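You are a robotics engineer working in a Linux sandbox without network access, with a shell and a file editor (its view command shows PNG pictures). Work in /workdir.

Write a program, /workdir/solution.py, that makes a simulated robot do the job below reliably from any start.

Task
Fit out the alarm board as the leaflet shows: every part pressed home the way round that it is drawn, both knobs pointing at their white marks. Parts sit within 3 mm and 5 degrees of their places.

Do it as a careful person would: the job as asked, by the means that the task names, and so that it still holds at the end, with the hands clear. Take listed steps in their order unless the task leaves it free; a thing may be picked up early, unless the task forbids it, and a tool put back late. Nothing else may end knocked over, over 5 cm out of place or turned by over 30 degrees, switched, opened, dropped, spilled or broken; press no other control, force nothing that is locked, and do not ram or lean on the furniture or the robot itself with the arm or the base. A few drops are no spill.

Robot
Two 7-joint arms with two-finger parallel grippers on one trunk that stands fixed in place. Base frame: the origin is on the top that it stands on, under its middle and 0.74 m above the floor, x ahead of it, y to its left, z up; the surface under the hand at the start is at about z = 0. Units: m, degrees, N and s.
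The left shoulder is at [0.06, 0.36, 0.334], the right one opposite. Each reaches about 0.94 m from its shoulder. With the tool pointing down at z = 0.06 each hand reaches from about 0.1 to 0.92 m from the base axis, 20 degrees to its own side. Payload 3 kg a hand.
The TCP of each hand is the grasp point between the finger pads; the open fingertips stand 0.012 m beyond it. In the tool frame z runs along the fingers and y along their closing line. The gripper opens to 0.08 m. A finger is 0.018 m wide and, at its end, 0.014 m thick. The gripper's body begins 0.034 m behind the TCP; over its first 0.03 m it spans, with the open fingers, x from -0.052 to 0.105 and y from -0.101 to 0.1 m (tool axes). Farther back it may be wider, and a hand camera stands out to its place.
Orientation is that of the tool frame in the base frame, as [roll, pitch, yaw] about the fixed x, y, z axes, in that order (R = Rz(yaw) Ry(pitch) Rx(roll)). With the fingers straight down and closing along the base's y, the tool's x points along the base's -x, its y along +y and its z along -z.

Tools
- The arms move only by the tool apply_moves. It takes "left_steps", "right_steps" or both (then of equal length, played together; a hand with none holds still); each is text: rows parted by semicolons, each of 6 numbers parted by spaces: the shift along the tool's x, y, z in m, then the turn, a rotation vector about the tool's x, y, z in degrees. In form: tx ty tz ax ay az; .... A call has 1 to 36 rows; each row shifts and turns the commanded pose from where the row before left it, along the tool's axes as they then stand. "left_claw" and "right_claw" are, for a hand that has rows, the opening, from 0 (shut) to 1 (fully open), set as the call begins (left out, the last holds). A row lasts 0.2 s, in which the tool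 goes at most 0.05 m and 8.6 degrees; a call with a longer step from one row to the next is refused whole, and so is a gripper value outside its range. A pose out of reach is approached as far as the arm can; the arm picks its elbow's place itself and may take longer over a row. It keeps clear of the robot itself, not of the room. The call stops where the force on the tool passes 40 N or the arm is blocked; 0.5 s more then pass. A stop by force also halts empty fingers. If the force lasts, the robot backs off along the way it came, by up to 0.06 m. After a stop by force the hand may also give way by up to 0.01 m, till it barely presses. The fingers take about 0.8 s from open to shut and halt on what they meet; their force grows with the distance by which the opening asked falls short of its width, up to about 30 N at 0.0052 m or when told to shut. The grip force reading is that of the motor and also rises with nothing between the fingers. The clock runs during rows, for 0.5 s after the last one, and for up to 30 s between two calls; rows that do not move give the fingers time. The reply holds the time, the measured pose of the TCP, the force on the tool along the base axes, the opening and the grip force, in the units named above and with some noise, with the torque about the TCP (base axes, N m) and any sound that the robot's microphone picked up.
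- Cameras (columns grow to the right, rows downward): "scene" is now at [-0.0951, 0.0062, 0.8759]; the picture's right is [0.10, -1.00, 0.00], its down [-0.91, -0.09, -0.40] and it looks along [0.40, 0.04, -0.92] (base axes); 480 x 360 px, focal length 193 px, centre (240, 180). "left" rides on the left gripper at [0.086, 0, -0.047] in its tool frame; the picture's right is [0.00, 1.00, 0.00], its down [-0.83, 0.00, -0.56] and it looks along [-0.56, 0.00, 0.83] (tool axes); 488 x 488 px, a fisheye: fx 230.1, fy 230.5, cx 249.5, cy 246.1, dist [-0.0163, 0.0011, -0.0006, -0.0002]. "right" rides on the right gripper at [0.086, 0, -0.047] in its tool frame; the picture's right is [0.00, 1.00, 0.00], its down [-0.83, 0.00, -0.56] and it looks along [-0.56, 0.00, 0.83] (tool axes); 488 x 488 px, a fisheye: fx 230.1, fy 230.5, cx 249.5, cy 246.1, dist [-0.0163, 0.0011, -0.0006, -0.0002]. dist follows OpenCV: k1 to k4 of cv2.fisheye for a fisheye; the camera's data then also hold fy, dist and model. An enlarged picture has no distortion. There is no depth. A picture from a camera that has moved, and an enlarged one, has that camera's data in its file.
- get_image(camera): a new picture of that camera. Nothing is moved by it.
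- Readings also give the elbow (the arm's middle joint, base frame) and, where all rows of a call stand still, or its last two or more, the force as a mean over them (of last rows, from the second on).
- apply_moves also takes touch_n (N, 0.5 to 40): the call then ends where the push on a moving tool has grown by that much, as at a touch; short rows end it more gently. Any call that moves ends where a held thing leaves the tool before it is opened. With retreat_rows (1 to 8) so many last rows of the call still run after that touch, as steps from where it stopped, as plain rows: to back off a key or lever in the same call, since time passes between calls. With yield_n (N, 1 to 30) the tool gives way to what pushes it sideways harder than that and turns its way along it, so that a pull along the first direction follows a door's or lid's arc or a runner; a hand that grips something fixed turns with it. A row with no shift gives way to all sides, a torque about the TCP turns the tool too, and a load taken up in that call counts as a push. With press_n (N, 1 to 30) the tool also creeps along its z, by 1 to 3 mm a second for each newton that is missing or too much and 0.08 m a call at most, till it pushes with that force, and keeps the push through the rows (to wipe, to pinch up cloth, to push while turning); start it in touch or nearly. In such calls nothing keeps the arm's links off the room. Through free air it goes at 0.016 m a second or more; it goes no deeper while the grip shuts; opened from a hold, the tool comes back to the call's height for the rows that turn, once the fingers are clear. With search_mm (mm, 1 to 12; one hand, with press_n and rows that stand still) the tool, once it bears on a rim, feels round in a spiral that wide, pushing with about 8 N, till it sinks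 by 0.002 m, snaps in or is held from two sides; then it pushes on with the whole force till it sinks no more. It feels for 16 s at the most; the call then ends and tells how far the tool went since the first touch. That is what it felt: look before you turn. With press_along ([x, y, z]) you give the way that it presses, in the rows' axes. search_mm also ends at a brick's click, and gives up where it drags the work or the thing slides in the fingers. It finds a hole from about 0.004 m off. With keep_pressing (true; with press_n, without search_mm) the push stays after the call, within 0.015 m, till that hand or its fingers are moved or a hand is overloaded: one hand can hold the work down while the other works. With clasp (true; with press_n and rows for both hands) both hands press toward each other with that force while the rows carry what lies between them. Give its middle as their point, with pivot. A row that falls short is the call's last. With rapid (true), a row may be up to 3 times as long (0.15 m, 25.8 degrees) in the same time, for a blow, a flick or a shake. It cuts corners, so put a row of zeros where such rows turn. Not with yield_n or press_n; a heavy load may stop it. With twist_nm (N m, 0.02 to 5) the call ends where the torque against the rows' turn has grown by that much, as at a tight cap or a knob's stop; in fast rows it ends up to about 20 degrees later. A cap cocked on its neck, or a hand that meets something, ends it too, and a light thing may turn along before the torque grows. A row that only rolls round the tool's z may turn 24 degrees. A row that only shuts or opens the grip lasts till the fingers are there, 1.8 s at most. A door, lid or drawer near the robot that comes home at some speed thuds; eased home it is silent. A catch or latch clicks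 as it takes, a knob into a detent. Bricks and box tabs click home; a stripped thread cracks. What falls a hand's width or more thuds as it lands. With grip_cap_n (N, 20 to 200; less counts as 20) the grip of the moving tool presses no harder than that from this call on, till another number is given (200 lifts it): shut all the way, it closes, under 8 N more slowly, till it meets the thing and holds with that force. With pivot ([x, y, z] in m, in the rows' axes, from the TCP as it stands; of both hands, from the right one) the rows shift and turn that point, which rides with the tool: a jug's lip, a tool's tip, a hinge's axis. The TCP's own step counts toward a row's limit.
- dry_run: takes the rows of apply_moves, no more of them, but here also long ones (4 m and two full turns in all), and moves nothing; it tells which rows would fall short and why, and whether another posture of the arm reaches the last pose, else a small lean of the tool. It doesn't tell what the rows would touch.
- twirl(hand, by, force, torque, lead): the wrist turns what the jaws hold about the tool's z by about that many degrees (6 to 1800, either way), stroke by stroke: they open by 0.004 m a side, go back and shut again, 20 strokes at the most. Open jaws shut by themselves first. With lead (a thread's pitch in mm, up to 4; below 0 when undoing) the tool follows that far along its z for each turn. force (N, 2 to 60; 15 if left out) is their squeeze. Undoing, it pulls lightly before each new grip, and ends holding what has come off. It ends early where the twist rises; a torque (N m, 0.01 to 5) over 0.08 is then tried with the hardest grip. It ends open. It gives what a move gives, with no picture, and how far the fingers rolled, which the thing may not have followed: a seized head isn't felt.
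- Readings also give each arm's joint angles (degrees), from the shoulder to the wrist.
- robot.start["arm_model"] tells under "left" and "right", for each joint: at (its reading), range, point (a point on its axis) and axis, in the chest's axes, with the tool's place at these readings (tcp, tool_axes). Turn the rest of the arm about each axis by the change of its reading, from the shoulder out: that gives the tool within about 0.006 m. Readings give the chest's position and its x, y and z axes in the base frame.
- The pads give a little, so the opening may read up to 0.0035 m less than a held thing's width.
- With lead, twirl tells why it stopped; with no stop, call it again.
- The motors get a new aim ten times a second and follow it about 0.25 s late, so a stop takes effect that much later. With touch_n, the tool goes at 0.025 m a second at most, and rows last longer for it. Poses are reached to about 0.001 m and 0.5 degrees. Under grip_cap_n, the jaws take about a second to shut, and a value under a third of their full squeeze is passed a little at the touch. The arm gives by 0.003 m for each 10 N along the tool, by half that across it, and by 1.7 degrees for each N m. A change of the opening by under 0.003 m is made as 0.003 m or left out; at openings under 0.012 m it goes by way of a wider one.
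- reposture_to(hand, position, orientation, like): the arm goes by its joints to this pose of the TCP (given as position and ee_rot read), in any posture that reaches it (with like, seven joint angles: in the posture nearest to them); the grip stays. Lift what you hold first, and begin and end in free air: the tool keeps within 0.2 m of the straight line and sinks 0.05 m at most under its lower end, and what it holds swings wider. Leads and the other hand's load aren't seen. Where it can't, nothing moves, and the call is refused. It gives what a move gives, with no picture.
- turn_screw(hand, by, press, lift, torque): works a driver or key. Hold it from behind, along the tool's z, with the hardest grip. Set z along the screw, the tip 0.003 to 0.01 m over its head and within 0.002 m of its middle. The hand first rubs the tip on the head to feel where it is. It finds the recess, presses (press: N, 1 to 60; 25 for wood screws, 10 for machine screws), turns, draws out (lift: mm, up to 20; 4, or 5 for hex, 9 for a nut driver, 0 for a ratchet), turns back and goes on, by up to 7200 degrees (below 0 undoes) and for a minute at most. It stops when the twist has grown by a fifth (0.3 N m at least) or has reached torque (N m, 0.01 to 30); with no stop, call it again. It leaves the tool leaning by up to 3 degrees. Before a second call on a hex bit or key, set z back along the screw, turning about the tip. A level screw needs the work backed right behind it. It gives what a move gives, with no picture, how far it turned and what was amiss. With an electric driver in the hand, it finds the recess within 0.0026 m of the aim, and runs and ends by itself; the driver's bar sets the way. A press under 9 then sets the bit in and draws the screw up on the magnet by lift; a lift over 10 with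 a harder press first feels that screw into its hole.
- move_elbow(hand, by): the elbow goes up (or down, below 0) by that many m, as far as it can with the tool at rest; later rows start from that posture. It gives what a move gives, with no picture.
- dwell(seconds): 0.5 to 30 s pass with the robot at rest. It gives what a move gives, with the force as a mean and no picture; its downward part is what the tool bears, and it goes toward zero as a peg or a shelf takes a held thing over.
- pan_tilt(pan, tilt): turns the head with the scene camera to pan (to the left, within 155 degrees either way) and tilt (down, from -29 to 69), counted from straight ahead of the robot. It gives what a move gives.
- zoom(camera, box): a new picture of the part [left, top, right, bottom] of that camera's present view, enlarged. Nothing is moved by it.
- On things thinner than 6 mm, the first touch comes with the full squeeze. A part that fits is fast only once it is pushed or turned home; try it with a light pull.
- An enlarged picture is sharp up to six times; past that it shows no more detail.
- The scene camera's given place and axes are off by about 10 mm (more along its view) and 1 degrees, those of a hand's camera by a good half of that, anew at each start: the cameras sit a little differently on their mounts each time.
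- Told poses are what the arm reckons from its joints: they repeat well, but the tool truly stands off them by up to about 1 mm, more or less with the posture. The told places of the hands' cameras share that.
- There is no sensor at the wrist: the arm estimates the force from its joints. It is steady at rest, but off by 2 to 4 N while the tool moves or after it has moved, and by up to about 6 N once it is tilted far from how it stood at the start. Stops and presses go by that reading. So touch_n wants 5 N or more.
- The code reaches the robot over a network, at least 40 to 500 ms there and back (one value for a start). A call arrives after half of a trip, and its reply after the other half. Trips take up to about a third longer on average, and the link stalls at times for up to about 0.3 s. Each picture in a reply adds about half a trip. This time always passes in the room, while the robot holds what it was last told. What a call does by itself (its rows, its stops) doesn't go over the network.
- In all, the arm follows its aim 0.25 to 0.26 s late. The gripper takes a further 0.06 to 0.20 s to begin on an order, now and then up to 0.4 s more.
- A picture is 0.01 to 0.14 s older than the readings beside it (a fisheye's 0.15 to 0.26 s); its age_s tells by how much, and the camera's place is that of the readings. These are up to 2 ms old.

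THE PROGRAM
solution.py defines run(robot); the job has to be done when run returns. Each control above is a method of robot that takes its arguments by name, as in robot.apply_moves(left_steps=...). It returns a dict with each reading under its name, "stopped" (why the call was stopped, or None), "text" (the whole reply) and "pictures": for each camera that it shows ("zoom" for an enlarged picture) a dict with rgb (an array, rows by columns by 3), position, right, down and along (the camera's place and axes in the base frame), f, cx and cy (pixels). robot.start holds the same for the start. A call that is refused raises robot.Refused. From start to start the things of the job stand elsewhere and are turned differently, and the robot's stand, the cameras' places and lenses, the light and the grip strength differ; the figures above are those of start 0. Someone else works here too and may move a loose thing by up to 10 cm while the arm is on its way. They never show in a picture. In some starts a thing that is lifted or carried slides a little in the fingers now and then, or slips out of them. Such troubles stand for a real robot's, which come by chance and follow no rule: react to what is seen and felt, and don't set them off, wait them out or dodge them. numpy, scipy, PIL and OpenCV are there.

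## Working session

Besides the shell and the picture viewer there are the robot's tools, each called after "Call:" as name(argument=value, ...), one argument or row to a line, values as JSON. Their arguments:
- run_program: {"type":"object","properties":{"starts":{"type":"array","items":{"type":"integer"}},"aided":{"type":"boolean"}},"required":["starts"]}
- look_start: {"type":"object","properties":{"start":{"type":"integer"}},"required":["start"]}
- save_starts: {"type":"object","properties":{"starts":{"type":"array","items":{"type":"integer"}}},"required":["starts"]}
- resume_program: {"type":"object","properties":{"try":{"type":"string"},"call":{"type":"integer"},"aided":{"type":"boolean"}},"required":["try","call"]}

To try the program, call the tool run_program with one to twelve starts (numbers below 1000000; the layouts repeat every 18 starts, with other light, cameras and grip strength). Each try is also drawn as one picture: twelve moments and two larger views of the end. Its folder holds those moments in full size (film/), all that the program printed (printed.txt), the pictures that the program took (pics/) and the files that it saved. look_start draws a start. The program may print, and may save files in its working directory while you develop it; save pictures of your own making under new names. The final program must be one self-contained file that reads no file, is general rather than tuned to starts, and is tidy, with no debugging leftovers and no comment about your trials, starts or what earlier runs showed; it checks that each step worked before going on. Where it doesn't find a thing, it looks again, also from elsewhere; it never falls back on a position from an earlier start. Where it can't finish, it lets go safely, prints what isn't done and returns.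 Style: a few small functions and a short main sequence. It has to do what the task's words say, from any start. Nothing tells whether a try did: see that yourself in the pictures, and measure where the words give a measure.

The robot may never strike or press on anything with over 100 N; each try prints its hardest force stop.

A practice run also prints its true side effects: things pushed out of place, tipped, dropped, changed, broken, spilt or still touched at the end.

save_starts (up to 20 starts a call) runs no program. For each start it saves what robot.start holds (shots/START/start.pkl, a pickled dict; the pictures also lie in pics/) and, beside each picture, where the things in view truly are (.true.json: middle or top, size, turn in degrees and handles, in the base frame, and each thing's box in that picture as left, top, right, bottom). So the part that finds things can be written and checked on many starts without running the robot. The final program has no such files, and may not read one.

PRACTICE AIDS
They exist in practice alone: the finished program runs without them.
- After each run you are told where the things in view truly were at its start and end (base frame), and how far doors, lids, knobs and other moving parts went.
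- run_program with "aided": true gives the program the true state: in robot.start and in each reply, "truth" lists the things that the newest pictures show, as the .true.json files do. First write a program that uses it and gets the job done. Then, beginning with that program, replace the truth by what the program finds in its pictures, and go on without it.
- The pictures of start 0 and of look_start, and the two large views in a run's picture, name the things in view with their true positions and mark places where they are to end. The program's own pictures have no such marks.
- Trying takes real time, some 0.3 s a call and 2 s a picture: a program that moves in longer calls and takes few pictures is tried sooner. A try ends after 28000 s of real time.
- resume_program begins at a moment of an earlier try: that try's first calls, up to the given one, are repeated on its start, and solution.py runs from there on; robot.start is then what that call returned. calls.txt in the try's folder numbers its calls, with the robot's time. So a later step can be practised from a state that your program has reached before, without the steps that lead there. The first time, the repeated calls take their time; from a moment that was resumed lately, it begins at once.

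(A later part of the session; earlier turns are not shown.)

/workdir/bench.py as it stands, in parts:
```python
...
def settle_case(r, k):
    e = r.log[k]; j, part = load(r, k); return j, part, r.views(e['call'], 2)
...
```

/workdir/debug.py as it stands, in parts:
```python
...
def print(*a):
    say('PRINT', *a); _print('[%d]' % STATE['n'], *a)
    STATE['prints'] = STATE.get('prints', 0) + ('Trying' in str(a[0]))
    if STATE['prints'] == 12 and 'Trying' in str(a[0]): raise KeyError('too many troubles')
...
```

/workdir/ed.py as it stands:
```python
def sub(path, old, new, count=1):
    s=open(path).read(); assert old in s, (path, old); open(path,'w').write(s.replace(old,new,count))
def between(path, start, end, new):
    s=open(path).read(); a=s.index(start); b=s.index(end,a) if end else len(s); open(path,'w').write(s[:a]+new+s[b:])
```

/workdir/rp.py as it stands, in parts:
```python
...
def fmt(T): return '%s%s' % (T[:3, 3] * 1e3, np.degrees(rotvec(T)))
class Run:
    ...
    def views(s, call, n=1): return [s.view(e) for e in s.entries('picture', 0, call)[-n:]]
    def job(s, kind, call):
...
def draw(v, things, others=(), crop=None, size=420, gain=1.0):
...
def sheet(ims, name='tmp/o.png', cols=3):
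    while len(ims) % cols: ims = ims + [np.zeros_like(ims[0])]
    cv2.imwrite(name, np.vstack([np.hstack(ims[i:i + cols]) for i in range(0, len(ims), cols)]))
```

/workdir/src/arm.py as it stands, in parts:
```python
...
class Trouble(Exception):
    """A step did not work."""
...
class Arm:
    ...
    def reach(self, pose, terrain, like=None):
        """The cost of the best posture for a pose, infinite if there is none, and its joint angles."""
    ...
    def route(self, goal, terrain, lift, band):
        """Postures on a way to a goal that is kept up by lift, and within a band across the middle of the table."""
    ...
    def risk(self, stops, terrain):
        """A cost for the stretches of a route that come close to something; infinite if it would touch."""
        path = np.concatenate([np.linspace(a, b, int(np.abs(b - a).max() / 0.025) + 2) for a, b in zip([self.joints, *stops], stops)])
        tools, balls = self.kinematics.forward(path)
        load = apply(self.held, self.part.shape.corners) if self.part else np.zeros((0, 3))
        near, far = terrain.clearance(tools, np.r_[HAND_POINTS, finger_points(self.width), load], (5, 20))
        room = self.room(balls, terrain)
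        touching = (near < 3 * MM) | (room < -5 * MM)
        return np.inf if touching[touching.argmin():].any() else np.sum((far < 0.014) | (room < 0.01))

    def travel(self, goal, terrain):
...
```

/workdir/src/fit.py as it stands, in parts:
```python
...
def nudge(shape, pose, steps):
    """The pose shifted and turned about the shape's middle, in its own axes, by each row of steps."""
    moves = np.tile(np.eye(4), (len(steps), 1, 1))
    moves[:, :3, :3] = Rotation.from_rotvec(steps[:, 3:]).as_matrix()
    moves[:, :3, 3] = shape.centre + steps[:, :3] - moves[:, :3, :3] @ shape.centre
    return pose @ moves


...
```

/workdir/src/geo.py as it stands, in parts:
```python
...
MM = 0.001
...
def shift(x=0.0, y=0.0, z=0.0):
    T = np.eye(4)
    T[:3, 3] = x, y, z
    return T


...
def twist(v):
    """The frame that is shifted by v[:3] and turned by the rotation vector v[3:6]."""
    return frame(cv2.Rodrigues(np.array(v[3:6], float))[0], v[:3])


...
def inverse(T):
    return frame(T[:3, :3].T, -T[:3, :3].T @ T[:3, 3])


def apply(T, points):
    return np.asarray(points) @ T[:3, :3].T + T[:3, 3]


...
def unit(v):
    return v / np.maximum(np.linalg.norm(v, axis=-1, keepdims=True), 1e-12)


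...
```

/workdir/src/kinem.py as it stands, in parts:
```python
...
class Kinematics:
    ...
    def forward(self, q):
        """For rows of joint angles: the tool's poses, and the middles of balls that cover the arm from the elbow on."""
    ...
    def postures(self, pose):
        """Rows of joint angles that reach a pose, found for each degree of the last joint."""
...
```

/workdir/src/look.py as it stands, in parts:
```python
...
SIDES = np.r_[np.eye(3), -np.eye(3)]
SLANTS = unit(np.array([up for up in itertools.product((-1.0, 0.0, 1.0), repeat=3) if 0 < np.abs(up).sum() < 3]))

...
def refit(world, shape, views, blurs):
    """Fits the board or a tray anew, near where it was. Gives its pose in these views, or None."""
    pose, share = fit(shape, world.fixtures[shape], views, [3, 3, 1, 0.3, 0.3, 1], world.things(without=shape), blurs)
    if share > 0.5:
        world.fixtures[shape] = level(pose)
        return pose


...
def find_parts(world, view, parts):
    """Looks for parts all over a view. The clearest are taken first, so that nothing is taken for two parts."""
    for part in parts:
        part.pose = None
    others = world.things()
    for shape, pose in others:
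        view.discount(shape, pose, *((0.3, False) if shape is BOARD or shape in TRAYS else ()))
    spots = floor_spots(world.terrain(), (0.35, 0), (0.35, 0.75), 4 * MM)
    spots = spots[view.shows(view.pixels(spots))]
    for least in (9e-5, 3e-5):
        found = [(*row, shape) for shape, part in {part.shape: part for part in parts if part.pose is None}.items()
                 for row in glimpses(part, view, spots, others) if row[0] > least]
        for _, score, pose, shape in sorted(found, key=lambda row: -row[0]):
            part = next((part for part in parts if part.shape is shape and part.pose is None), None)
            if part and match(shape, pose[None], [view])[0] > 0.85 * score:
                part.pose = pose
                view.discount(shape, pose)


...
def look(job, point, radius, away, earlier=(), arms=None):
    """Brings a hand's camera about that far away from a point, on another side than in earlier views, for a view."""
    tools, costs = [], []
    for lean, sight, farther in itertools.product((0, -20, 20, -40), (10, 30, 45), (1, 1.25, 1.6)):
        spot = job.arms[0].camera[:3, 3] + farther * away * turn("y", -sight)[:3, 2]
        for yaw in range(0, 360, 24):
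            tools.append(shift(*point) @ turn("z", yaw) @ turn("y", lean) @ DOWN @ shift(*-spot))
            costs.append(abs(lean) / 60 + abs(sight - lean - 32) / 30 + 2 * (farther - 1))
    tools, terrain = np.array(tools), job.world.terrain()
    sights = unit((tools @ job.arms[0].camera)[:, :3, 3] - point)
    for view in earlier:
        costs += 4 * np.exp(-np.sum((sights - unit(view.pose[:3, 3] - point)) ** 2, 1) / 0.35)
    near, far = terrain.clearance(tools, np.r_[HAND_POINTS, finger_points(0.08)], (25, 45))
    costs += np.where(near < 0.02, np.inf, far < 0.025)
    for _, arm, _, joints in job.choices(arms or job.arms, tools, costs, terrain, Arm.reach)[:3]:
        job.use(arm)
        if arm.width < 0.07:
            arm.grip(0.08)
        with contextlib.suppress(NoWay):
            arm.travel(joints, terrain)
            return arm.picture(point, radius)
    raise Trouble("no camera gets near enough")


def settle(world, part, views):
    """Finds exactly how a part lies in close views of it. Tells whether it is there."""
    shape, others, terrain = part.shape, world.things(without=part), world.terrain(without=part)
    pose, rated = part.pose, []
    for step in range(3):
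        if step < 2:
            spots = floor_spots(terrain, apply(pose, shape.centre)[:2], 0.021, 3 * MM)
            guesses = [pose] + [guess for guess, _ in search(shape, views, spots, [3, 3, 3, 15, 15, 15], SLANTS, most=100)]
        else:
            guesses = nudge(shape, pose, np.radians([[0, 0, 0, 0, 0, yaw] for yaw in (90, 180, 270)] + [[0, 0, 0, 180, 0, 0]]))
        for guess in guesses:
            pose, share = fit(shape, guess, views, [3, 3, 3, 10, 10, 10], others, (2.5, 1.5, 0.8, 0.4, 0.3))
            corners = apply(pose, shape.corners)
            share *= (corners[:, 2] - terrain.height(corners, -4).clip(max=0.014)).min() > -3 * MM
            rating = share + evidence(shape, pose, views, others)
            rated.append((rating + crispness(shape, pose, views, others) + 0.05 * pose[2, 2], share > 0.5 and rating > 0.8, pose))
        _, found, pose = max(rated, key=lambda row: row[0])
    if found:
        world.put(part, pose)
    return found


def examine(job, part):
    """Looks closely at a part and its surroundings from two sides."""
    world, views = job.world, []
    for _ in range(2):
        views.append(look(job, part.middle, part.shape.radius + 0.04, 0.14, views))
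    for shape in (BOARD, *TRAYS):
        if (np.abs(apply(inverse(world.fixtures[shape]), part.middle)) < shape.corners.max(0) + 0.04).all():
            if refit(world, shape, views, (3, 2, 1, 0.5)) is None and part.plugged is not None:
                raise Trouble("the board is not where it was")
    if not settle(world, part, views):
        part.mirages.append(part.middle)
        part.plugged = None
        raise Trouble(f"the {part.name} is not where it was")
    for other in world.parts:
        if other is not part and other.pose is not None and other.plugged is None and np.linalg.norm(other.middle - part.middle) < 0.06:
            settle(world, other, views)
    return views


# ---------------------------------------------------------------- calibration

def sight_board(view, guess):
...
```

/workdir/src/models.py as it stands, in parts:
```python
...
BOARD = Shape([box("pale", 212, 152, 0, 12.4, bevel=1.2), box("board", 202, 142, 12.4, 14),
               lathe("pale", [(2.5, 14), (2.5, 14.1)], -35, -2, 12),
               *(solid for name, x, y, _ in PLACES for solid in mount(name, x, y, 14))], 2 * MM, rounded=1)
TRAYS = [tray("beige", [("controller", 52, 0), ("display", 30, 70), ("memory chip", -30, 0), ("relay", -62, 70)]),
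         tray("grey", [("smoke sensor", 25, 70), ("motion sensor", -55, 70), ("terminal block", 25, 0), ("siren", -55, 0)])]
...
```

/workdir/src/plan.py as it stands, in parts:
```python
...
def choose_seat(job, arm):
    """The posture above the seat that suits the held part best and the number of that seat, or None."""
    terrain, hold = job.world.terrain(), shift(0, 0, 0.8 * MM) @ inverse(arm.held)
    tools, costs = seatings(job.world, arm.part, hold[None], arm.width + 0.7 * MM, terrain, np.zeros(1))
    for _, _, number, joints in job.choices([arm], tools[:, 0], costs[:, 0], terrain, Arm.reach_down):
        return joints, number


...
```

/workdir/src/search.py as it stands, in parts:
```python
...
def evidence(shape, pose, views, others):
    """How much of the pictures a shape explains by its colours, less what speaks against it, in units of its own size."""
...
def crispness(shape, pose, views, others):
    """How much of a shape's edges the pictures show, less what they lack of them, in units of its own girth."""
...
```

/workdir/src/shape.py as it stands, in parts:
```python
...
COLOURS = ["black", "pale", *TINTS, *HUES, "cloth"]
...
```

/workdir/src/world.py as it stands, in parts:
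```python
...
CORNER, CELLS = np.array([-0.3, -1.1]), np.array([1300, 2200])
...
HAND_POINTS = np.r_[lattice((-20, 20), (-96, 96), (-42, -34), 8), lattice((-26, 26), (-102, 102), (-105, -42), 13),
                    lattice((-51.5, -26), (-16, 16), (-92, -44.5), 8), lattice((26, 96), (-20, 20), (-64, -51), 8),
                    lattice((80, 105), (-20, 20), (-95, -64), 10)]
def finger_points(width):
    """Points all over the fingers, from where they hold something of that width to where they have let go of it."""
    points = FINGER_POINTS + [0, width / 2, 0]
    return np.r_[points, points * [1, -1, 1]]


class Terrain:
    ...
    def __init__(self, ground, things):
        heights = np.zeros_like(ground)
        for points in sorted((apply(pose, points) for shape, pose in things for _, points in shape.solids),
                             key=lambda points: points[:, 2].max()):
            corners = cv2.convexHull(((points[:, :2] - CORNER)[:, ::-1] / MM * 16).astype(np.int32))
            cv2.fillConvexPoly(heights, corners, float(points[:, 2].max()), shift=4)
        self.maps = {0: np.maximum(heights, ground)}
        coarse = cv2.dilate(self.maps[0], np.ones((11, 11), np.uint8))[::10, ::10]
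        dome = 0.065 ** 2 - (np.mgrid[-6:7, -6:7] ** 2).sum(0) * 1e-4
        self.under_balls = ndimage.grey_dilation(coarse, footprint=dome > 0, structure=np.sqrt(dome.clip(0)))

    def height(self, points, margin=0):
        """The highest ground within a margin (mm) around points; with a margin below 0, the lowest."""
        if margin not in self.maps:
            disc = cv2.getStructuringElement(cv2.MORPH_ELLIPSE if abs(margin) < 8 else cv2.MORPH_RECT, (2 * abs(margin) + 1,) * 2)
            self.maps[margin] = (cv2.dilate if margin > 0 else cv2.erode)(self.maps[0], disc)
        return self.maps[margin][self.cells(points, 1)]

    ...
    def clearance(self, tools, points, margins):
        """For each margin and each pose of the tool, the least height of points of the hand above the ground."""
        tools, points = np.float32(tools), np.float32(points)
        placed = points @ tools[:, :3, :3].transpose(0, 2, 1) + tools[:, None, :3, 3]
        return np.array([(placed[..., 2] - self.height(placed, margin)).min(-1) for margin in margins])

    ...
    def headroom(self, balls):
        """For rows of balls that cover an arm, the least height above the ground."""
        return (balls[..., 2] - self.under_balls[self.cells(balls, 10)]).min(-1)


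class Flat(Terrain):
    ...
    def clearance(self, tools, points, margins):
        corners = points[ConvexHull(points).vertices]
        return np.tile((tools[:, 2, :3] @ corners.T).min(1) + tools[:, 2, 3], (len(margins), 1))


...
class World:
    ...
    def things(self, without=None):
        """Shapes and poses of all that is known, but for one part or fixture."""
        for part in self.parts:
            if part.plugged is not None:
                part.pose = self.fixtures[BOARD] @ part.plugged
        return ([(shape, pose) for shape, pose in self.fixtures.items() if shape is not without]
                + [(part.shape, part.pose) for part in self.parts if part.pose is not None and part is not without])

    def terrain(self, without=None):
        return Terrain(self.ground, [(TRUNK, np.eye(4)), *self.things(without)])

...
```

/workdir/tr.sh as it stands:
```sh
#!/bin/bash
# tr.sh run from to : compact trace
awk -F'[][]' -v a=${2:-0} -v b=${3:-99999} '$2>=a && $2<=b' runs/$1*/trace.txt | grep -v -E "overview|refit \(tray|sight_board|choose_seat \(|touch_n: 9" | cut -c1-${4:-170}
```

View /workdir/tmp/o.png

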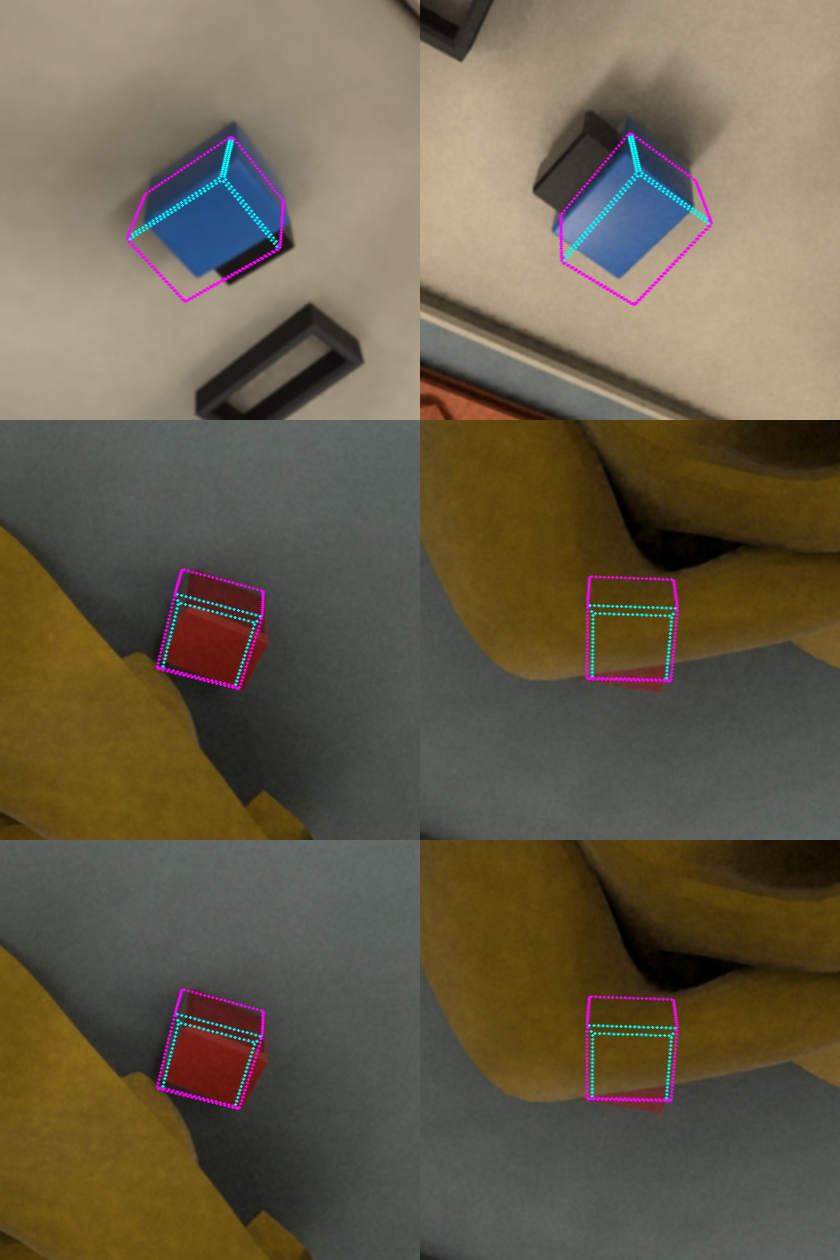

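```bash
cd /workdir && python3 - <<'E'
from rp import *
import look as L
R=Run('021_start8')
j,p=R.job('settle',166); vs=R.views(166,2)
w=j.world; others=w.things(without=p); ter=w.terrain(without=p)
f=L.fit
best=[]
def ff(*a,**k):
    r=f(*a,**k); c=apply(r[0],p.shape.corners)
    print('%.2f ev %.2f cr %.2f low %.1f'%(r[1],evidence(p.shape,r[0],vs,others),crispness(p.shape,r[0],vs,others),1e3*(c[:,2]-ter.height(c,-4).clip(max=.014)).min()),apply(r[0],p.shape.centre)*1e3,r[0][2,:3]); best.append(r); return r
L.fit=ff
print(L.settle(w,p,vs))
T=max(best,key=lambda r:r[1])[0]
ims=[draw(v,[(p.shape,T)],crop=(p.middle,0.04)) for v in vs]
for v in vs:
    for c in ('blue','black','cloth'):
        v2=v.__class__.__new__(v.__class__); v2.__dict__=dict(v.__dict__); v2.raw=np.repeat(v.maps[COLOURS.index(c)][...,None]*255,3,2); ims.append(draw(v2,[],crop=(p.middle,.04)))
sheet(ims,cols=4)
E
```

```text
0.76 ev 0.61 cr 0.48 low -6.9 [306.95 158.38  10.18] [ 0.01 -0.    1.  ]
0.76 ev 0.61 cr 0.48 low -6.9 [306.96 158.38  10.17] [ 0.01 -0.    1.  ]
0.76 ev 0.61 cr 0.48 low -6.9 [306.96 158.37  10.17] [-0.01 -0.    1.  ]
0.52 ev 0.47 cr -0.21 low -7.0 [308.88 155.72  10.17] [-0.01  0.02  1.  ]
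0.33 ev 0.45 cr -0.48 low -6.3 [311.22 158.95  12.46] [-0.31 -0.04  0.95]
0.76 ev 0.61 cr 0.48 low -6.9 [306.95 158.37  10.16] [-0.01  0.    1.  ]
0.76 ev 0.61 cr 0.48 low -6.9 [306.96 158.38  10.17] [ 0.01 -0.    1.  ]
0.76 ev 0.61 cr 0.48 low -6.9 [306.96 158.37  10.17] [-0.01  0.    1.  ]
0.52 ev 0.47 cr -0.21 low -7.0 [308.91 155.72  10.17] [-0.01  0.02  1.  ]
0.31 ev 0.49 cr -0.49 low -3.6 [308.23 159.85  15.  ] [-0.14 -0.21  0.97]
0.52 ev 0.47 cr -0.21 low -7.0 [308.89 155.72  10.17] [ 0.01 -0.01  1.  ]
0.76 ev 0.61 cr 0.48 low -6.9 [306.95 158.37  10.16] [ 0.01 -0.    1.  ]
0.52 ev 0.47 cr -0.21 low -7.0 [308.9  155.72  10.17] [-0.01  0.02  1.  ]
0.40 ev 0.04 cr -0.30 low -0.4 [306.96 158.29  16.86] [-0.01  0.01 -1.  ]
False
```

View /workdir/tmp/o.png

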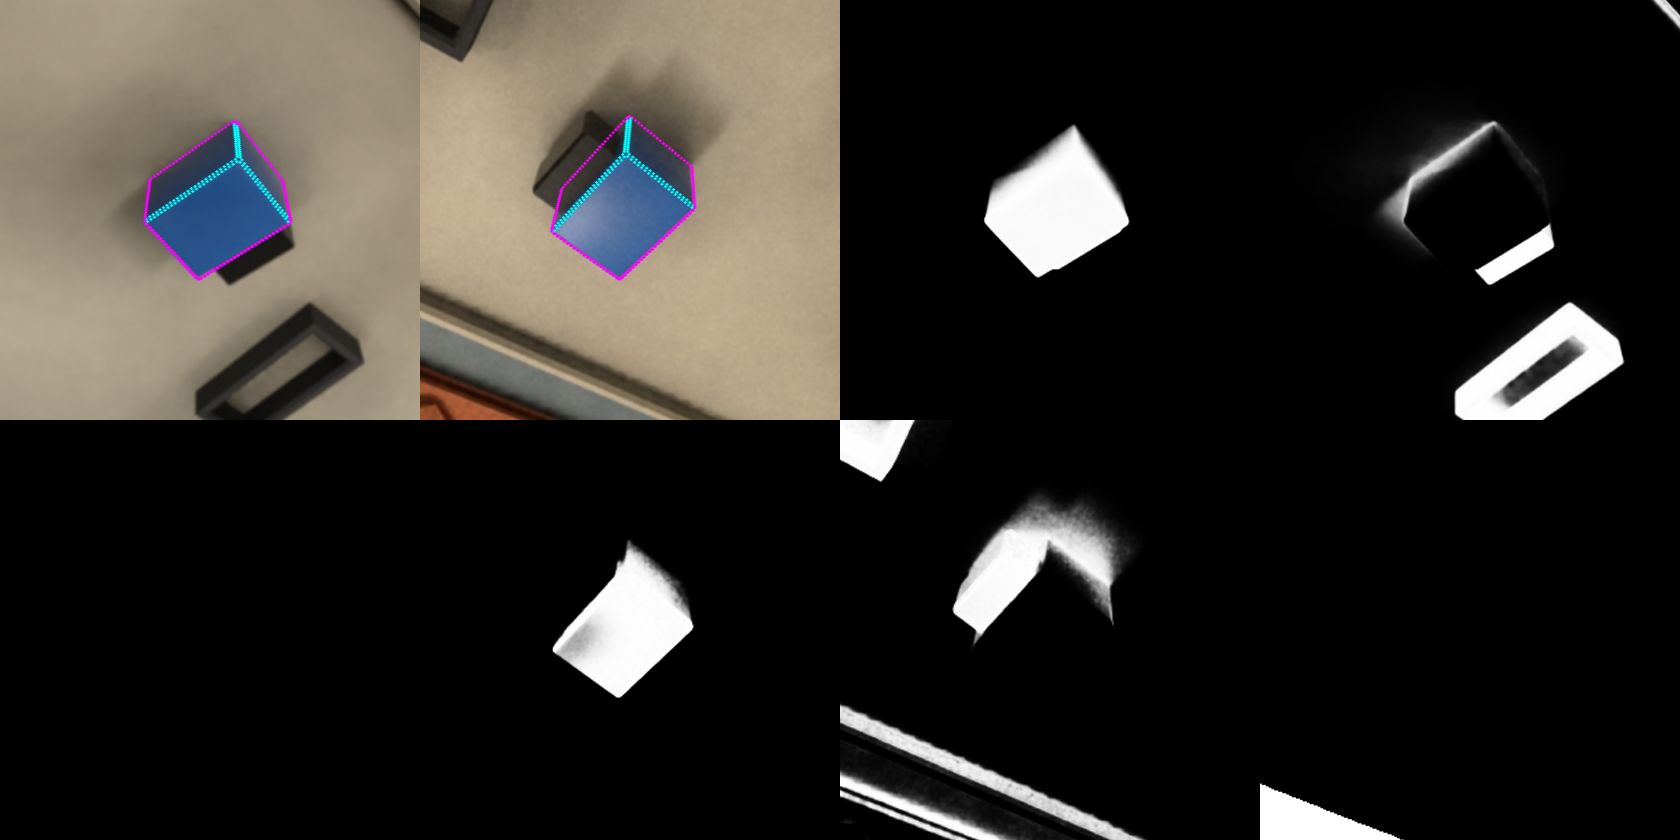

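```bash
cd /workdir && cp -r src old/src3 && ./tr.sh 021_start7 365 420 260 | head -40; python3 - <<'E'
from rp import *
R=Run('021_start7')
j,p=R.job('choose_seat',373); a=j.active; ter=j.world.terrain()
q,n=choose_seat(j,a); print(a.side,np.degrees(a.joints),np.degrees(q),fmt(a.kinematics.forward(q[None])[0][0]))
for way in itertools.product((0, 0.03, 0.07, 0.14, 0.26), (1, 0.1, 0.03)):
    stops=a.route(q,ter,*way)
    path = np.concatenate([np.linspace(x, b, int(np.abs(b - x).max() / 0.025) + 2) for x, b in zip([a.joints, *stops], stops)])
    tools, balls = a.kinematics.forward(path)
    load = apply(a.held, a.part.shape.corners)
    near, far = ter.clearance(tools, np.r_[HAND_POINTS, finger_points(a.width), load], (5, 20))
    room=a.room(balls,ter)
    print(way,len(stops),len(path),'near %.0f @%d'%(near.min()*1e3,near.argmin()),'room %.0f @%d'%(room.min()*1e3,room.argmin()),'end',near[-1]*1e3,room[-1]*1e3, a.risk(stops,ter))
E
```

```text
[370] take_hold ([95], width 22.3) 0s
[373] check_hold (True, [88, 89, 88, 89, 86, 89, 89, 99, 99, 89], [ 0.1 0.6 -0.8][ 3.4  0.4 -21.4], w 22.3) 0s
[373] PRINT Trying again: the left arm found no way
[373] Traceback (most recent call last):
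[373] truth [(blue rel, [33, -2, 27], 0.0), (round si, [-43, 218, 72], -30.0), (red key , [-19, 149, 11], 30.0), (green ke, [-17, 320, 11], 137.0), (yellow k, [95, 239, 6], 169.0)]
left [ 62.5  34.    6.2 109.6 -19.8  38.4 -73.7] [  84.38    3.46  -17.76  163.3   -28.49    6.67 -122.  ] [184.48   6.61  92.93][167.7  -55.87  12.63]
(0, 1) 2 46 near 38 @36 room -115 @38 end 48.80673 81.39641129165392 inf
(0, 0.1) 3 72 near 32 @67 room -88 @69 end 48.80673 81.39641129165392 inf
(0, 0.03) 4 90 near 32 @86 room -88 @88 end 48.80673 81.39641129165392 inf
(0.03, 1) 4 78 near 49 @77 room -96 @49 end 48.80673 81.39641129165392 inf
(0.03, 0.1) 4 78 near 35 @73 room -87 @75 end 48.80673 81.39641129165392 inf
(0.03, 0.03) 4 95 near 34 @90 room -88 @93 end 48.80673 81.39641129165392 inf
(0.07, 1) 4 73 near 49 @72 room -54 @47 end 48.80673 81.39641129165392 inf
(0.07, 0.1) 4 79 near 44 @74 room -83 @76 end 48.80673 81.39641129165392 inf
(0.07, 0.03) 4 96 near 37 @92 room -87 @94 end 48.80673 81.39641129165392 inf
(0.14, 1) 4 82 near 49 @81 room -76 @79 end 48.80673 81.39641129165392 inf
(0.14, 0.1) 4 81 near 49 @80 room -83 @79 end 48.80673 81.39641129165392 inf
(0.14, 0.03) 4 92 near 45 @88 room -84 @90 end 48.80673 81.39641129165392 inf
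(0.26, 1) 4 101 near 49 @100 room -83 @99 end 48.80673 81.39641129165392 inf
(0.26, 0.1) 4 104 near 49 @103 room -83 @102 end 48.80673 81.39641129165392 inf
(0.26, 0.03) 4 107 near 49 @106 room -83 @105 end 48.80673 81.39641129165392 inf
```

```bash
cd /workdir && python3 - <<'E'
from ed import *
sub('src/world.py','''        coarse = cv2.dilate(self.maps[0], np.ones((11, 11), np.uint8))[::10, ::10]
        dome = 0.065 ** 2 - (np.mgrid[-6:7, -6:7] ** 2).sum(0) * 1e-4
        self.under_balls = ndimage.grey_dilation(coarse, footprint=dome > 0, structure=np.sqrt(dome.clip(0)))
''','''        coarse = cv2.dilate(self.maps[0], np.ones((11, 11), np.uint8))[::10, ::10]
        self.surroundings = np.lib.stride_tricks.sliding_window_view(np.pad(coarse, 10, "edge"), (21, 21))
''')
sub('src/world.py','''        """For rows of balls that cover an arm, the least height above the ground."""
        return (balls[..., 2] - self.under_balls[self.cells(balls, 10)]).min(-1)
''','''        """For rows of balls that cover an arm, their least distance from the ground."""
        cells = self.cells(balls, 10)
        x, y = (np.float32(CORNER[k] + 0.01 * (cells[k][..., None] + np.arange(-10, 11)) - balls[..., k, None]) for k in (0, 1))
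        z = (np.float32(balls[..., 2, None, None]) - self.surroundings[cells]).clip(0)
        return np.sqrt((x[..., None] ** 2 + y[..., None, :] ** 2 + z ** 2).min((1, 2, 3))) - 0.065
''')
sub('src/arm.py','''        near, far = terrain.clearance(tools, np.r_[HAND_POINTS, finger_points(self.width), load], (5, 20))
        room = self.room(balls, terrain)
        touching = (near < 3 * MM) | (room < -5 * MM)
        return np.inf if touching[touching.argmin():].any() else np.sum((far < 0.014) | (room < 0.01))
''','''        gaps = terrain.clearance(tools, np.r_[HAND_POINTS, finger_points(self.width), load], (3, 9, 20))
        touching, *close = (gaps < [[0.003], [0.008], [0.014]]) | (self.room(balls, terrain) < [[-0.008], [0], [0.01]])
        return np.inf if touching[touching.argmin():].any() else np.sum(close)
''')
sub('src/look.py','''SLANTS = unit(''','''FLIPS = np.c_[np.zeros((24, 3)), Rotation.create_group("O").as_rotvec()]
SLANTS = unit(''')
sub('src/look.py','''            guesses = nudge(shape, pose, np.radians([[0, 0, 0, 0, 0, yaw] for yaw in (90, 180, 270)] + [[0, 0, 0, 180, 0, 0]]))
''','''            body = shift(*shape.solids[0][1].mean(0))
            guesses = [pose @ body @ twist(flip) @ inverse(body) for flip in FLIPS]
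            guesses = sorted(guesses, key=lambda guess: -evidence(shape, guess, views, others))[:8]
''')
sub('src/look.py','''    near, far = terrain.clearance(tools, np.r_[HAND_POINTS, finger_points(0.08)], (25, 45))
''','''    costs += 60 * terrain.height(point + np.linspace(0.02, 0.07, 6)[:, None, None] * sights, 4).clip(max=0.04).mean(0)
    near, far = terrain.clearance(tools, np.r_[HAND_POINTS, finger_points(0.08)], (25, 45))
''')
sub('src/look.py','''    tools, terrain = np.array(tools), job.world.terrain()
''','''    tools, costs, terrain = np.array(tools), np.array(costs), job.world.terrain()
''')
sub('src/look.py','''(0.35, 0), (0.35, 0.75), 4 * MM)''','''(0.39, 0), (0.31, 0.75), 4 * MM)''')
between('src/look.py','def examine(job, part):','# ---------------------------------------------------------------- calibration','''def examine(job, part):
    """Looks closely at a part and its surroundings from two sides, and from a third if need be."""
    world, views = job.world, []
    part.mirages.append(part.middle)
    while len(views) < 2 or not settle(world, part, views):
        if len(views) == 3:
            part.plugged = None
            raise Trouble(f"the {part.name} is not where it was")
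        views.append(look(job, part.middle, part.shape.radius + 0.04, 0.14, views))
        for shape in (BOARD, *TRAYS):
            beside = (np.abs(apply(inverse(world.fixtures[shape]), part.middle)) < shape.corners.max(0) + 0.04).all()
            if beside and len(views) == 2 and refit(world, shape, views, (3, 2, 1, 0.5)) is None and part.plugged is not None:
                raise Trouble("the board is not where it was")
    part.mirages.pop()
    for other in world.parts:
        if other is not part and other.pose is not None and other.plugged is None and np.linalg.norm(other.middle - part.middle) < 0.06:
            settle(world, other, views)
    return views


''')
E
cat ed.py; sed -n '/^def examine/,/^def sight_board/p' src/look.py; cat bench.py
```

```text
def sub(path, old, new, count=1):
    s=open(path).read(); assert old in s, (path, old); open(path,'w').write(s.replace(old,new,count))
def between(path, start, end, new):
    s=open(path).read(); a=s.index(start); b=s.index(end,a) if end else len(s); open(path,'w').write(s[:a]+new+s[b:])
def examine(job, part):
    """Looks closely at a part and its surroundings from two sides, and from a third if need be."""
    world, views = job.world, []
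    part.mirages.append(part.middle)
    while len(views) < 2 or not settle(world, part, views):
        if len(views) == 3:
            part.plugged = None
            raise Trouble(f"the {part.name} is not where it was")
        views.append(look(job, part.middle, part.shape.radius + 0.04, 0.14, views))
        for shape in (BOARD, *TRAYS):
            beside = (np.abs(apply(inverse(world.fixtures[shape]), part.middle)) < shape.corners.max(0) + 0.04).all()
            if beside and len(views) == 2 and refit(world, shape, views, (3, 2, 1, 0.5)) is None and part.plugged is not None:
                raise Trouble("the board is not where it was")
    part.mirages.pop()
    for other in world.parts:
        if other is not part and other.pose is not None and other.plugged is None and np.linalg.norm(other.middle - part.middle) < 0.06:
            settle(world, other, views)
    return views


# ---------------------------------------------------------------- calibration

def sight_board(view, guess):
"""python3 bench.py settle|hold [run prefixes]"""
import sys, os, time
from rp import *
import job as J
np.set_printoptions(precision=1, suppress=True, linewidth=200)
NAMES = {'memory chip': 'memory', 'controller': 'controller', 'relay': 'relay', 'siren': 'siren', 'display': 'display', 'smoke sensor': 'smoke', 'motion sensor': 'motion', 'terminal block': 'terminal', 'knob': 'knob', 'red key': 'red key', 'yellow key': 'yellow key', 'green key': 'green key'}
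def truth(r, call, part, near, n=2):
    c = [t for e in r.entries('picture', 0, call)[-n:] for t in e['pic']['truth'] if NAMES[part.name] in t['name']]
    return min(c, key=lambda t: np.linalg.norm(t['centre'] - near)) if c else None
def errors(part, pose, t):
    pts = apply(pose, part.shape.corners); mid = apply(pose, part.shape.centre)
    tilt = slant(pose @ DOWN); sym = 360 / SYMMETRY.get(part.name, 1)
    yaw = (np.degrees(np.arctan2(pose[1, 0], pose[0, 0])) - t['yaw'] + sym / 2) % sym - sym / 2 if t['tilt'] < 30 else 0
    return np.linalg.norm(mid - t['centre']) * 1e3, abs(tilt - t['tilt']), abs(yaw)
def cases(kind, names):
    for name in names:
        r = Run(name)
        for k, e in enumerate(r.log):
            if e['kind'] == kind: yield r, name, k, e
def load(r, k):
    full = r.log; r.log = full[k:k + 1]
    try: return r.job(full[k]['kind'], 0)
    finally: r.log = full
def settle_case(r, k):
    e = r.log[k]; j, part = load(r, k); return j, part, r.views(e['call'], 2)
def hold_case(r, k):
    j, _ = load(r, k); arm = j.active; pe = r.log[k + 1]; v = r.view(pe)
    def pic(point, radius): arm.pose = pe['tool']; return v
    arm.picture = pic; return j, arm, pe, v
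if __name__ == '__main__':
    names = sys.argv[2:] or sorted(os.path.basename(os.path.dirname(p)) for p in glob.glob('runs/*/log.pkl') if os.path.basename(os.path.dirname(p)) >= '014')
    rows = []; t0 = time.time()
    if sys.argv[1] == 'settle':
        for r, name, k, e in cases('settle', names):
            j, part, views = settle_case(r, k); was = part.middle; t = truth(r, e['call'], part, was); ok = settle(j.world, part, views)
            if t is None:
                if ok: print(name, k, e['call'], part.name, 'FOUND but no truth')
                continue
            off = np.linalg.norm(was - t['centre']) * 1e3; err = errors(part, part.pose, t); rows.append(err if ok else (np.nan,) * 3)
            if not ok and off < 25 or ok and (err[0] > 3 or err[1] > 6 or err[2] > 6 and part.name != 'siren'): print(name, k, e['call'], part.name, ok, 'off %.0f' % off, np.array(err), 'true tilt', t['tilt'], flush=True)
    else:
        for r, name, k, e in cases('check_hold', names):
            j, arm, pe, v = hold_case(r, k); part = arm.part; before = arm.held
            try: ok = check_hold(j, arm)
            except Trouble: print(name, k, pe['call'], 'slipped'); continue
            t = truth(r, pe['call'], part, arm.pose[:3, 3], 1)
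            if t is None: continue
            err = errors(part, arm.pose @ arm.held, t); e0 = errors(part, arm.pose @ before, t); rows.append(err)
            if not ok or max(err[0], e0[0]) > 2.5 or max(err[1], e0[1]) > 5 or max(err[2], e0[2]) > 5: print(name, k, pe['call'], part.name, ok, 'before', np.array(e0), 'after', np.array(err), 'true tilt', t['tilt'], flush=True)
    rows = np.array(rows); print(len(rows), 'failed', np.isnan(rows[:, 0]).sum(), 'median', np.nanmedian(rows, 0), '90%', np.nanpercentile(rows, 90, axis=0), '%.0fs' % (time.time() - t0))
```

```bash
cd /workdir && export OMP_NUM_THREADS=1 OPENBLAS_NUM_THREADS=1; (python3 bench.py settle 020_start12 020_start17 021_start8 021_start5 021_start4 > tmp/bs.txt 2>&1 &) ; python3 - <<'E'
from rp import *
import time
R=Run('021_start7')
j,p=R.job('choose_seat',373); a=j.active; ter=j.world.terrain()
t=time.time(); q,n=choose_seat(j,a); print(time.time()-t,a.side,np.degrees(a.joints),np.degrees(q),fmt(a.kinematics.forward(q[None])[0][0]))
t=time.time()
print([a.risk(a.route(q,ter,*way),ter) for way in itertools.product((0, 0.03, 0.07, 0.14, 0.26), (1, 0.1, 0.03))], time.time()-t)
t=time.time()
for _ in range(100): a.reach(a.pose,ter)
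print(time.time()-t)
t=time.time()
for _ in range(100): a.kinematics.postures(a.pose)
print(time.time()-t)
E
```

```text
0.08900809288024902 left [ 62.5  34.    6.2 109.6 -19.8  38.4 -73.7] [  74.71    3.41   -8.73  163.05  -31.23    7.   -120.  ] [184.47   6.61  92.93][167.7  -55.87  12.63]
[np.int64(34), np.int64(4), np.int64(4), np.int64(33), np.int64(7), np.int64(5), inf, np.int64(8), np.int64(7), inf, np.int64(8), np.int64(6), inf, np.int64(15), np.int64(8)] 0.23963546752929688
0.24847173690795898
0.18042635917663574
```

```bash
cd /workdir && export OMP_NUM_THREADS=1 OPENBLAS_NUM_THREADS=1; (python3 psim.py 13 6 > tmp/ps6.txt 2>&1 &); sleep 560; cat tmp/bs.txt; cut -c1-300 tmp/ps6.txt
```

```text
020_start12 295 818 red key True off 3 [0.9 7.6 1.5] true tilt 0
020_start17 309 933 yellow key True off 4 [  1.8 179.9   0. ] true tilt 180
020_start17 361 1131 yellow key FOUND but no truth
020_start17 413 1316 yellow key FOUND but no truth
020_start17 467 1516 green key FOUND but no truth
020_start17 476 1550 green key FOUND but no truth
020_start17 485 1584 green key FOUND but no truth
020_start17 497 1639 green key FOUND but no truth
020_start17 501 1661 green key FOUND but no truth
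020_start17 505 1683 green key FOUND but no truth
020_start17 509 1703 green key FOUND but no truth
020_start17 513 1723 green key FOUND but no truth
020_start17 524 1752 green key FOUND but no truth
020_start17 540 1801 knob FOUND but no truth
020_start17 544 1811 knob FOUND but no truth
021_start8 214 626 red key False off 2 [ 2.3 86.9  0. ] true tilt 90
021_start8 220 650 red key False off 2 [ 2.5 87.1  0. ] true tilt 90
021_start8 294 870 red key False off 2 [2.1 3.6 0. ] true tilt 90
021_start8 300 894 red key False off 3 [ 2.7 75.7  0. ] true tilt 90
021_start8 374 1113 red key False off 1 [1.3 3.8 0. ] true tilt 90
021_start8 380 1137 red key False off 2 [ 2.2 87.3  0. ] true tilt 90
138 failed 10 median [1.1 0.4 0.2] 90% [1.6 1.  0.9] 495s
6 start2 83s rel:R; ter:[False the left arm found no way]; kno:[(([ 16., 223.,   8.]), 'up0') the left arm found no way][(([ 16., 223.,   8.]), 'up0') the left arm found no way][(([ 16., 223.,   8.]), 'up0') the left arm found no way][(([ 16., 223.,   8.]), 'up0') the left arm found no way][(([ 16.,
6 start3 64s rel:R; ter:R; kno:[(([171., 382.,   8.]), 'up0') the right arm found no way][(([171., 382.,   8.]), 'up0') the right arm found no way][(([171., 382.,   8.]), 'up0') the right arm found no way][(([171., 382.,   8.]), 'up0') the right arm found no way][(([171., 382.,   8.]), 'up0') the ri
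6 start6 67s rel:RR; ter:R; yel:R; gre:R
6 start8 63s rel:R; yel:R
6 start9 94s rel:RR; ter:RR; kno:R
6 start11 52s rel:R; ter:R
6 start12 77s rel:RR; smo:DR; yel:D; gre:[(([ 142., -281.,    6.]), 'up0') no grasp, no drag]
```

```bash
cd /workdir && export OMP_NUM_THREADS=1 OPENBLAS_NUM_THREADS=1; cat > t30.py <<'E'
from bench import *
import look as L
np.set_printoptions(precision=2, suppress=True, linewidth=200)
R=Run(sys.argv[1]); j,p,vs=settle_case(R,int(sys.argv[2]))
w=j.world; others=w.things(without=p); ter=w.terrain(without=p)
f=L.fit
def ff(*a,**k):
    r=f(*a,**k); c=apply(r[0],p.shape.corners)
    print('%.2f ev %.2f cr %.2f low %.1f'%(r[1],evidence(p.shape,r[0],vs,others),crispness(p.shape,r[0],vs,others),1e3*(c[:,2]-ter.height(c,-4).clip(max=.014)).min()),apply(r[0],p.shape.centre)*1e3,r[0][2,:3]); return r
L.fit=ff
print(L.settle(w,p,vs))
sheet([draw(v,[(p.shape,p.pose)],crop=(p.middle,0.025)) for v in vs]+[draw(v,[],crop=(p.middle,0.025)) for v in vs],cols=4)
E
python3 t30.py 020_start17 309
```

```text
0.89 ev 1.09 cr 0.35 low 1.2 [311.64  20.04  12.21] [0. 0. 1.]
0.89 ev 1.09 cr 0.35 low 1.2 [311.64  20.04  12.21] [-0. -0.  1.]
0.89 ev 1.09 cr 0.35 low 1.2 [311.64  20.04  12.21] [0. 0. 1.]
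0.89 ev 1.09 cr 0.35 low 1.2 [311.64  20.04  12.21] [-0. -0.  1.]
0.49 ev 1.02 cr -0.23 low -2.6 [311.72  19.61  12.04] [-0.03 -0.55  0.83]
0.89 ev 1.09 cr 0.35 low 1.2 [311.64  20.04  12.21] [ 0. -0.  1.]
0.89 ev 1.09 cr 0.35 low 1.2 [311.64  20.04  12.21] [-0.  0.  1.]
0.89 ev 1.09 cr 0.35 low 1.2 [311.64  20.04  12.21] [ 0. -0.  1.]
0.89 ev 1.09 cr 0.35 low 1.2 [311.64  20.04  12.21] [-0. -0.  1.]
0.89 ev 1.09 cr 0.35 low 1.2 [311.64  20.04  12.21] [-0. -0.  1.]
0.89 ev 1.09 cr 0.35 low 1.2 [311.64  20.04  12.21] [-0. -0.  1.]
0.89 ev 1.09 cr 0.35 low 1.2 [311.64  20.04  12.21] [0. 0. 1.]
0.89 ev 1.09 cr 0.35 low 1.2 [311.64  20.04  12.21] [ 0. -0.  1.]
0.89 ev 1.09 cr 0.35 low 1.2 [311.64  20.04  12.21] [-0.  0.  1.]
0.63 ev 0.94 cr -0.13 low -1.4 [311.56  18.78  13.15] [ 0.97 -0.05  0.23]
0.63 ev 0.94 cr -0.14 low -1.4 [311.56  18.78  13.14] [-0.97  0.05  0.23]
0.63 ev 0.94 cr -0.13 low -1.4 [311.58  18.79  13.14] [0.05 0.97 0.23]
0.63 ev 0.94 cr -0.14 low -1.4 [311.56  18.78  13.14] [-0.05 -0.97  0.23]
True
```

View /workdir/tmp/o.png

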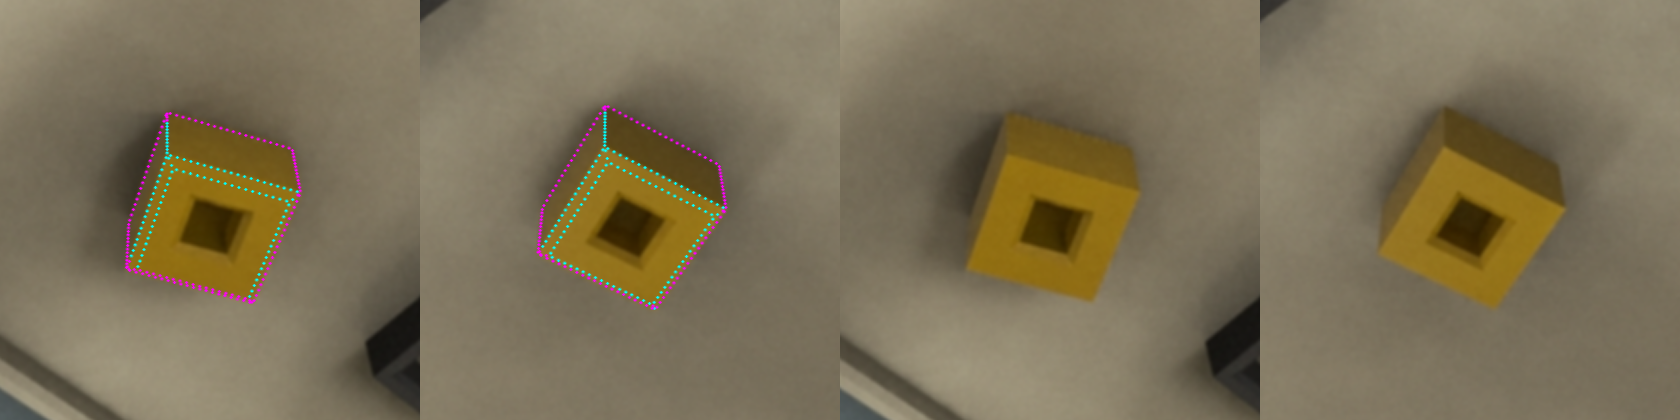

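```bash
cd /workdir && export OMP_NUM_THREADS=1 OPENBLAS_NUM_THREADS=1; python3 - <<'E'
from ed import *
sub('src/look.py','''body = shift(*shape.solids[0][1].mean(0))''','''body = shift(*(shape.solids[0][1].min(0) + shape.solids[0][1].max(0)) / 2)''')
E
python3 t30.py 020_start17 309 | tail -9;  python3 t30.py 020_start12 295 | tail -19; cut -c1-200 tmp/ps6.txt | tail -n +8
```

```text
0.89 ev 1.09 cr 0.35 low 1.2 [311.64  20.04  12.21] [-0. -0.  1.]
0.89 ev 1.09 cr 0.35 low 1.2 [311.64  20.04  12.21] [0. 0. 1.]
0.89 ev 1.09 cr 0.35 low 1.2 [311.64  20.04  12.21] [ 0. -0.  1.]
0.89 ev 1.09 cr 0.35 low 1.2 [311.64  20.04  12.21] [-0.  0.  1.]
0.89 ev 1.09 cr 0.70 low -0.0 [311.63  20.06  11.01] [-0. -0. -1.]
0.89 ev 1.09 cr 0.70 low -0.0 [311.63  20.06  11.01] [ 0.  0. -1.]
0.89 ev 1.09 cr 0.70 low -0.0 [311.63  20.06  11.01] [ 0. -0. -1.]
0.89 ev 1.09 cr 0.70 low -0.0 [311.63  20.06  11.01] [-0.  0. -1.]
True
0.88 ev 1.02 cr 0.41 low -1.5 [ 148.09 -230.88    5.82] [-0.12 -0.05  0.99]
0.88 ev 1.02 cr 0.32 low -1.5 [ 148.02 -230.9     5.78] [-0.13 -0.04  0.99]
0.88 ev 1.02 cr 0.32 low -1.6 [ 148.   -230.93    5.77] [-0.04  0.14  0.99]
0.88 ev 1.02 cr 0.32 low -1.6 [ 148.02 -230.91    5.78] [ 0.04 -0.13  0.99]
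0.88 ev 1.02 cr 0.33 low -1.6 [ 147.99 -230.92    5.76] [0.14 0.04 0.99]
0.88 ev 1.02 cr 0.32 low -1.6 [ 147.99 -230.92    5.76] [-0.14 -0.04  0.99]
0.88 ev 1.03 cr 0.32 low -1.5 [ 148.02 -230.9     5.78] [-0.13 -0.04  0.99]
0.88 ev 1.01 cr 0.32 low -1.4 [ 148.16 -231.33    5.72] [ 0.15 -0.    0.99]
0.88 ev 1.02 cr 0.32 low -1.6 [ 148.02 -230.92    5.78] [ 0.05 -0.13  0.99]
0.88 ev 1.02 cr 0.32 low -1.6 [ 148.03 -230.91    5.78] [-0.05  0.13  0.99]
0.88 ev 1.02 cr 0.32 low -1.6 [ 147.99 -230.92    5.76] [0.14 0.04 0.99]
0.88 ev 1.02 cr 0.32 low -1.6 [ 147.99 -230.92    5.76] [-0.14 -0.04  0.99]
0.88 ev 1.02 cr 0.32 low -1.6 [ 147.99 -230.92    5.76] [-0.04  0.14  0.99]
0.88 ev 1.02 cr 0.32 low -1.6 [ 147.99 -230.92    5.76] [ 0.04 -0.14  0.99]
0.86 ev 1.02 cr 0.17 low -1.0 [ 148.61 -231.05    5.4 ] [-0.05 -0.   -1.  ]
0.86 ev 1.02 cr 0.17 low -1.0 [ 148.62 -231.05    5.41] [ 0.05  0.   -1.  ]
0.86 ev 1.02 cr 0.17 low -1.0 [ 148.61 -231.05    5.4 ] [ 0.   -0.05 -1.  ]
0.86 ev 1.02 cr 0.17 low -1.0 [ 148.62 -231.05    5.41] [-0.    0.05 -1.  ]
True
```

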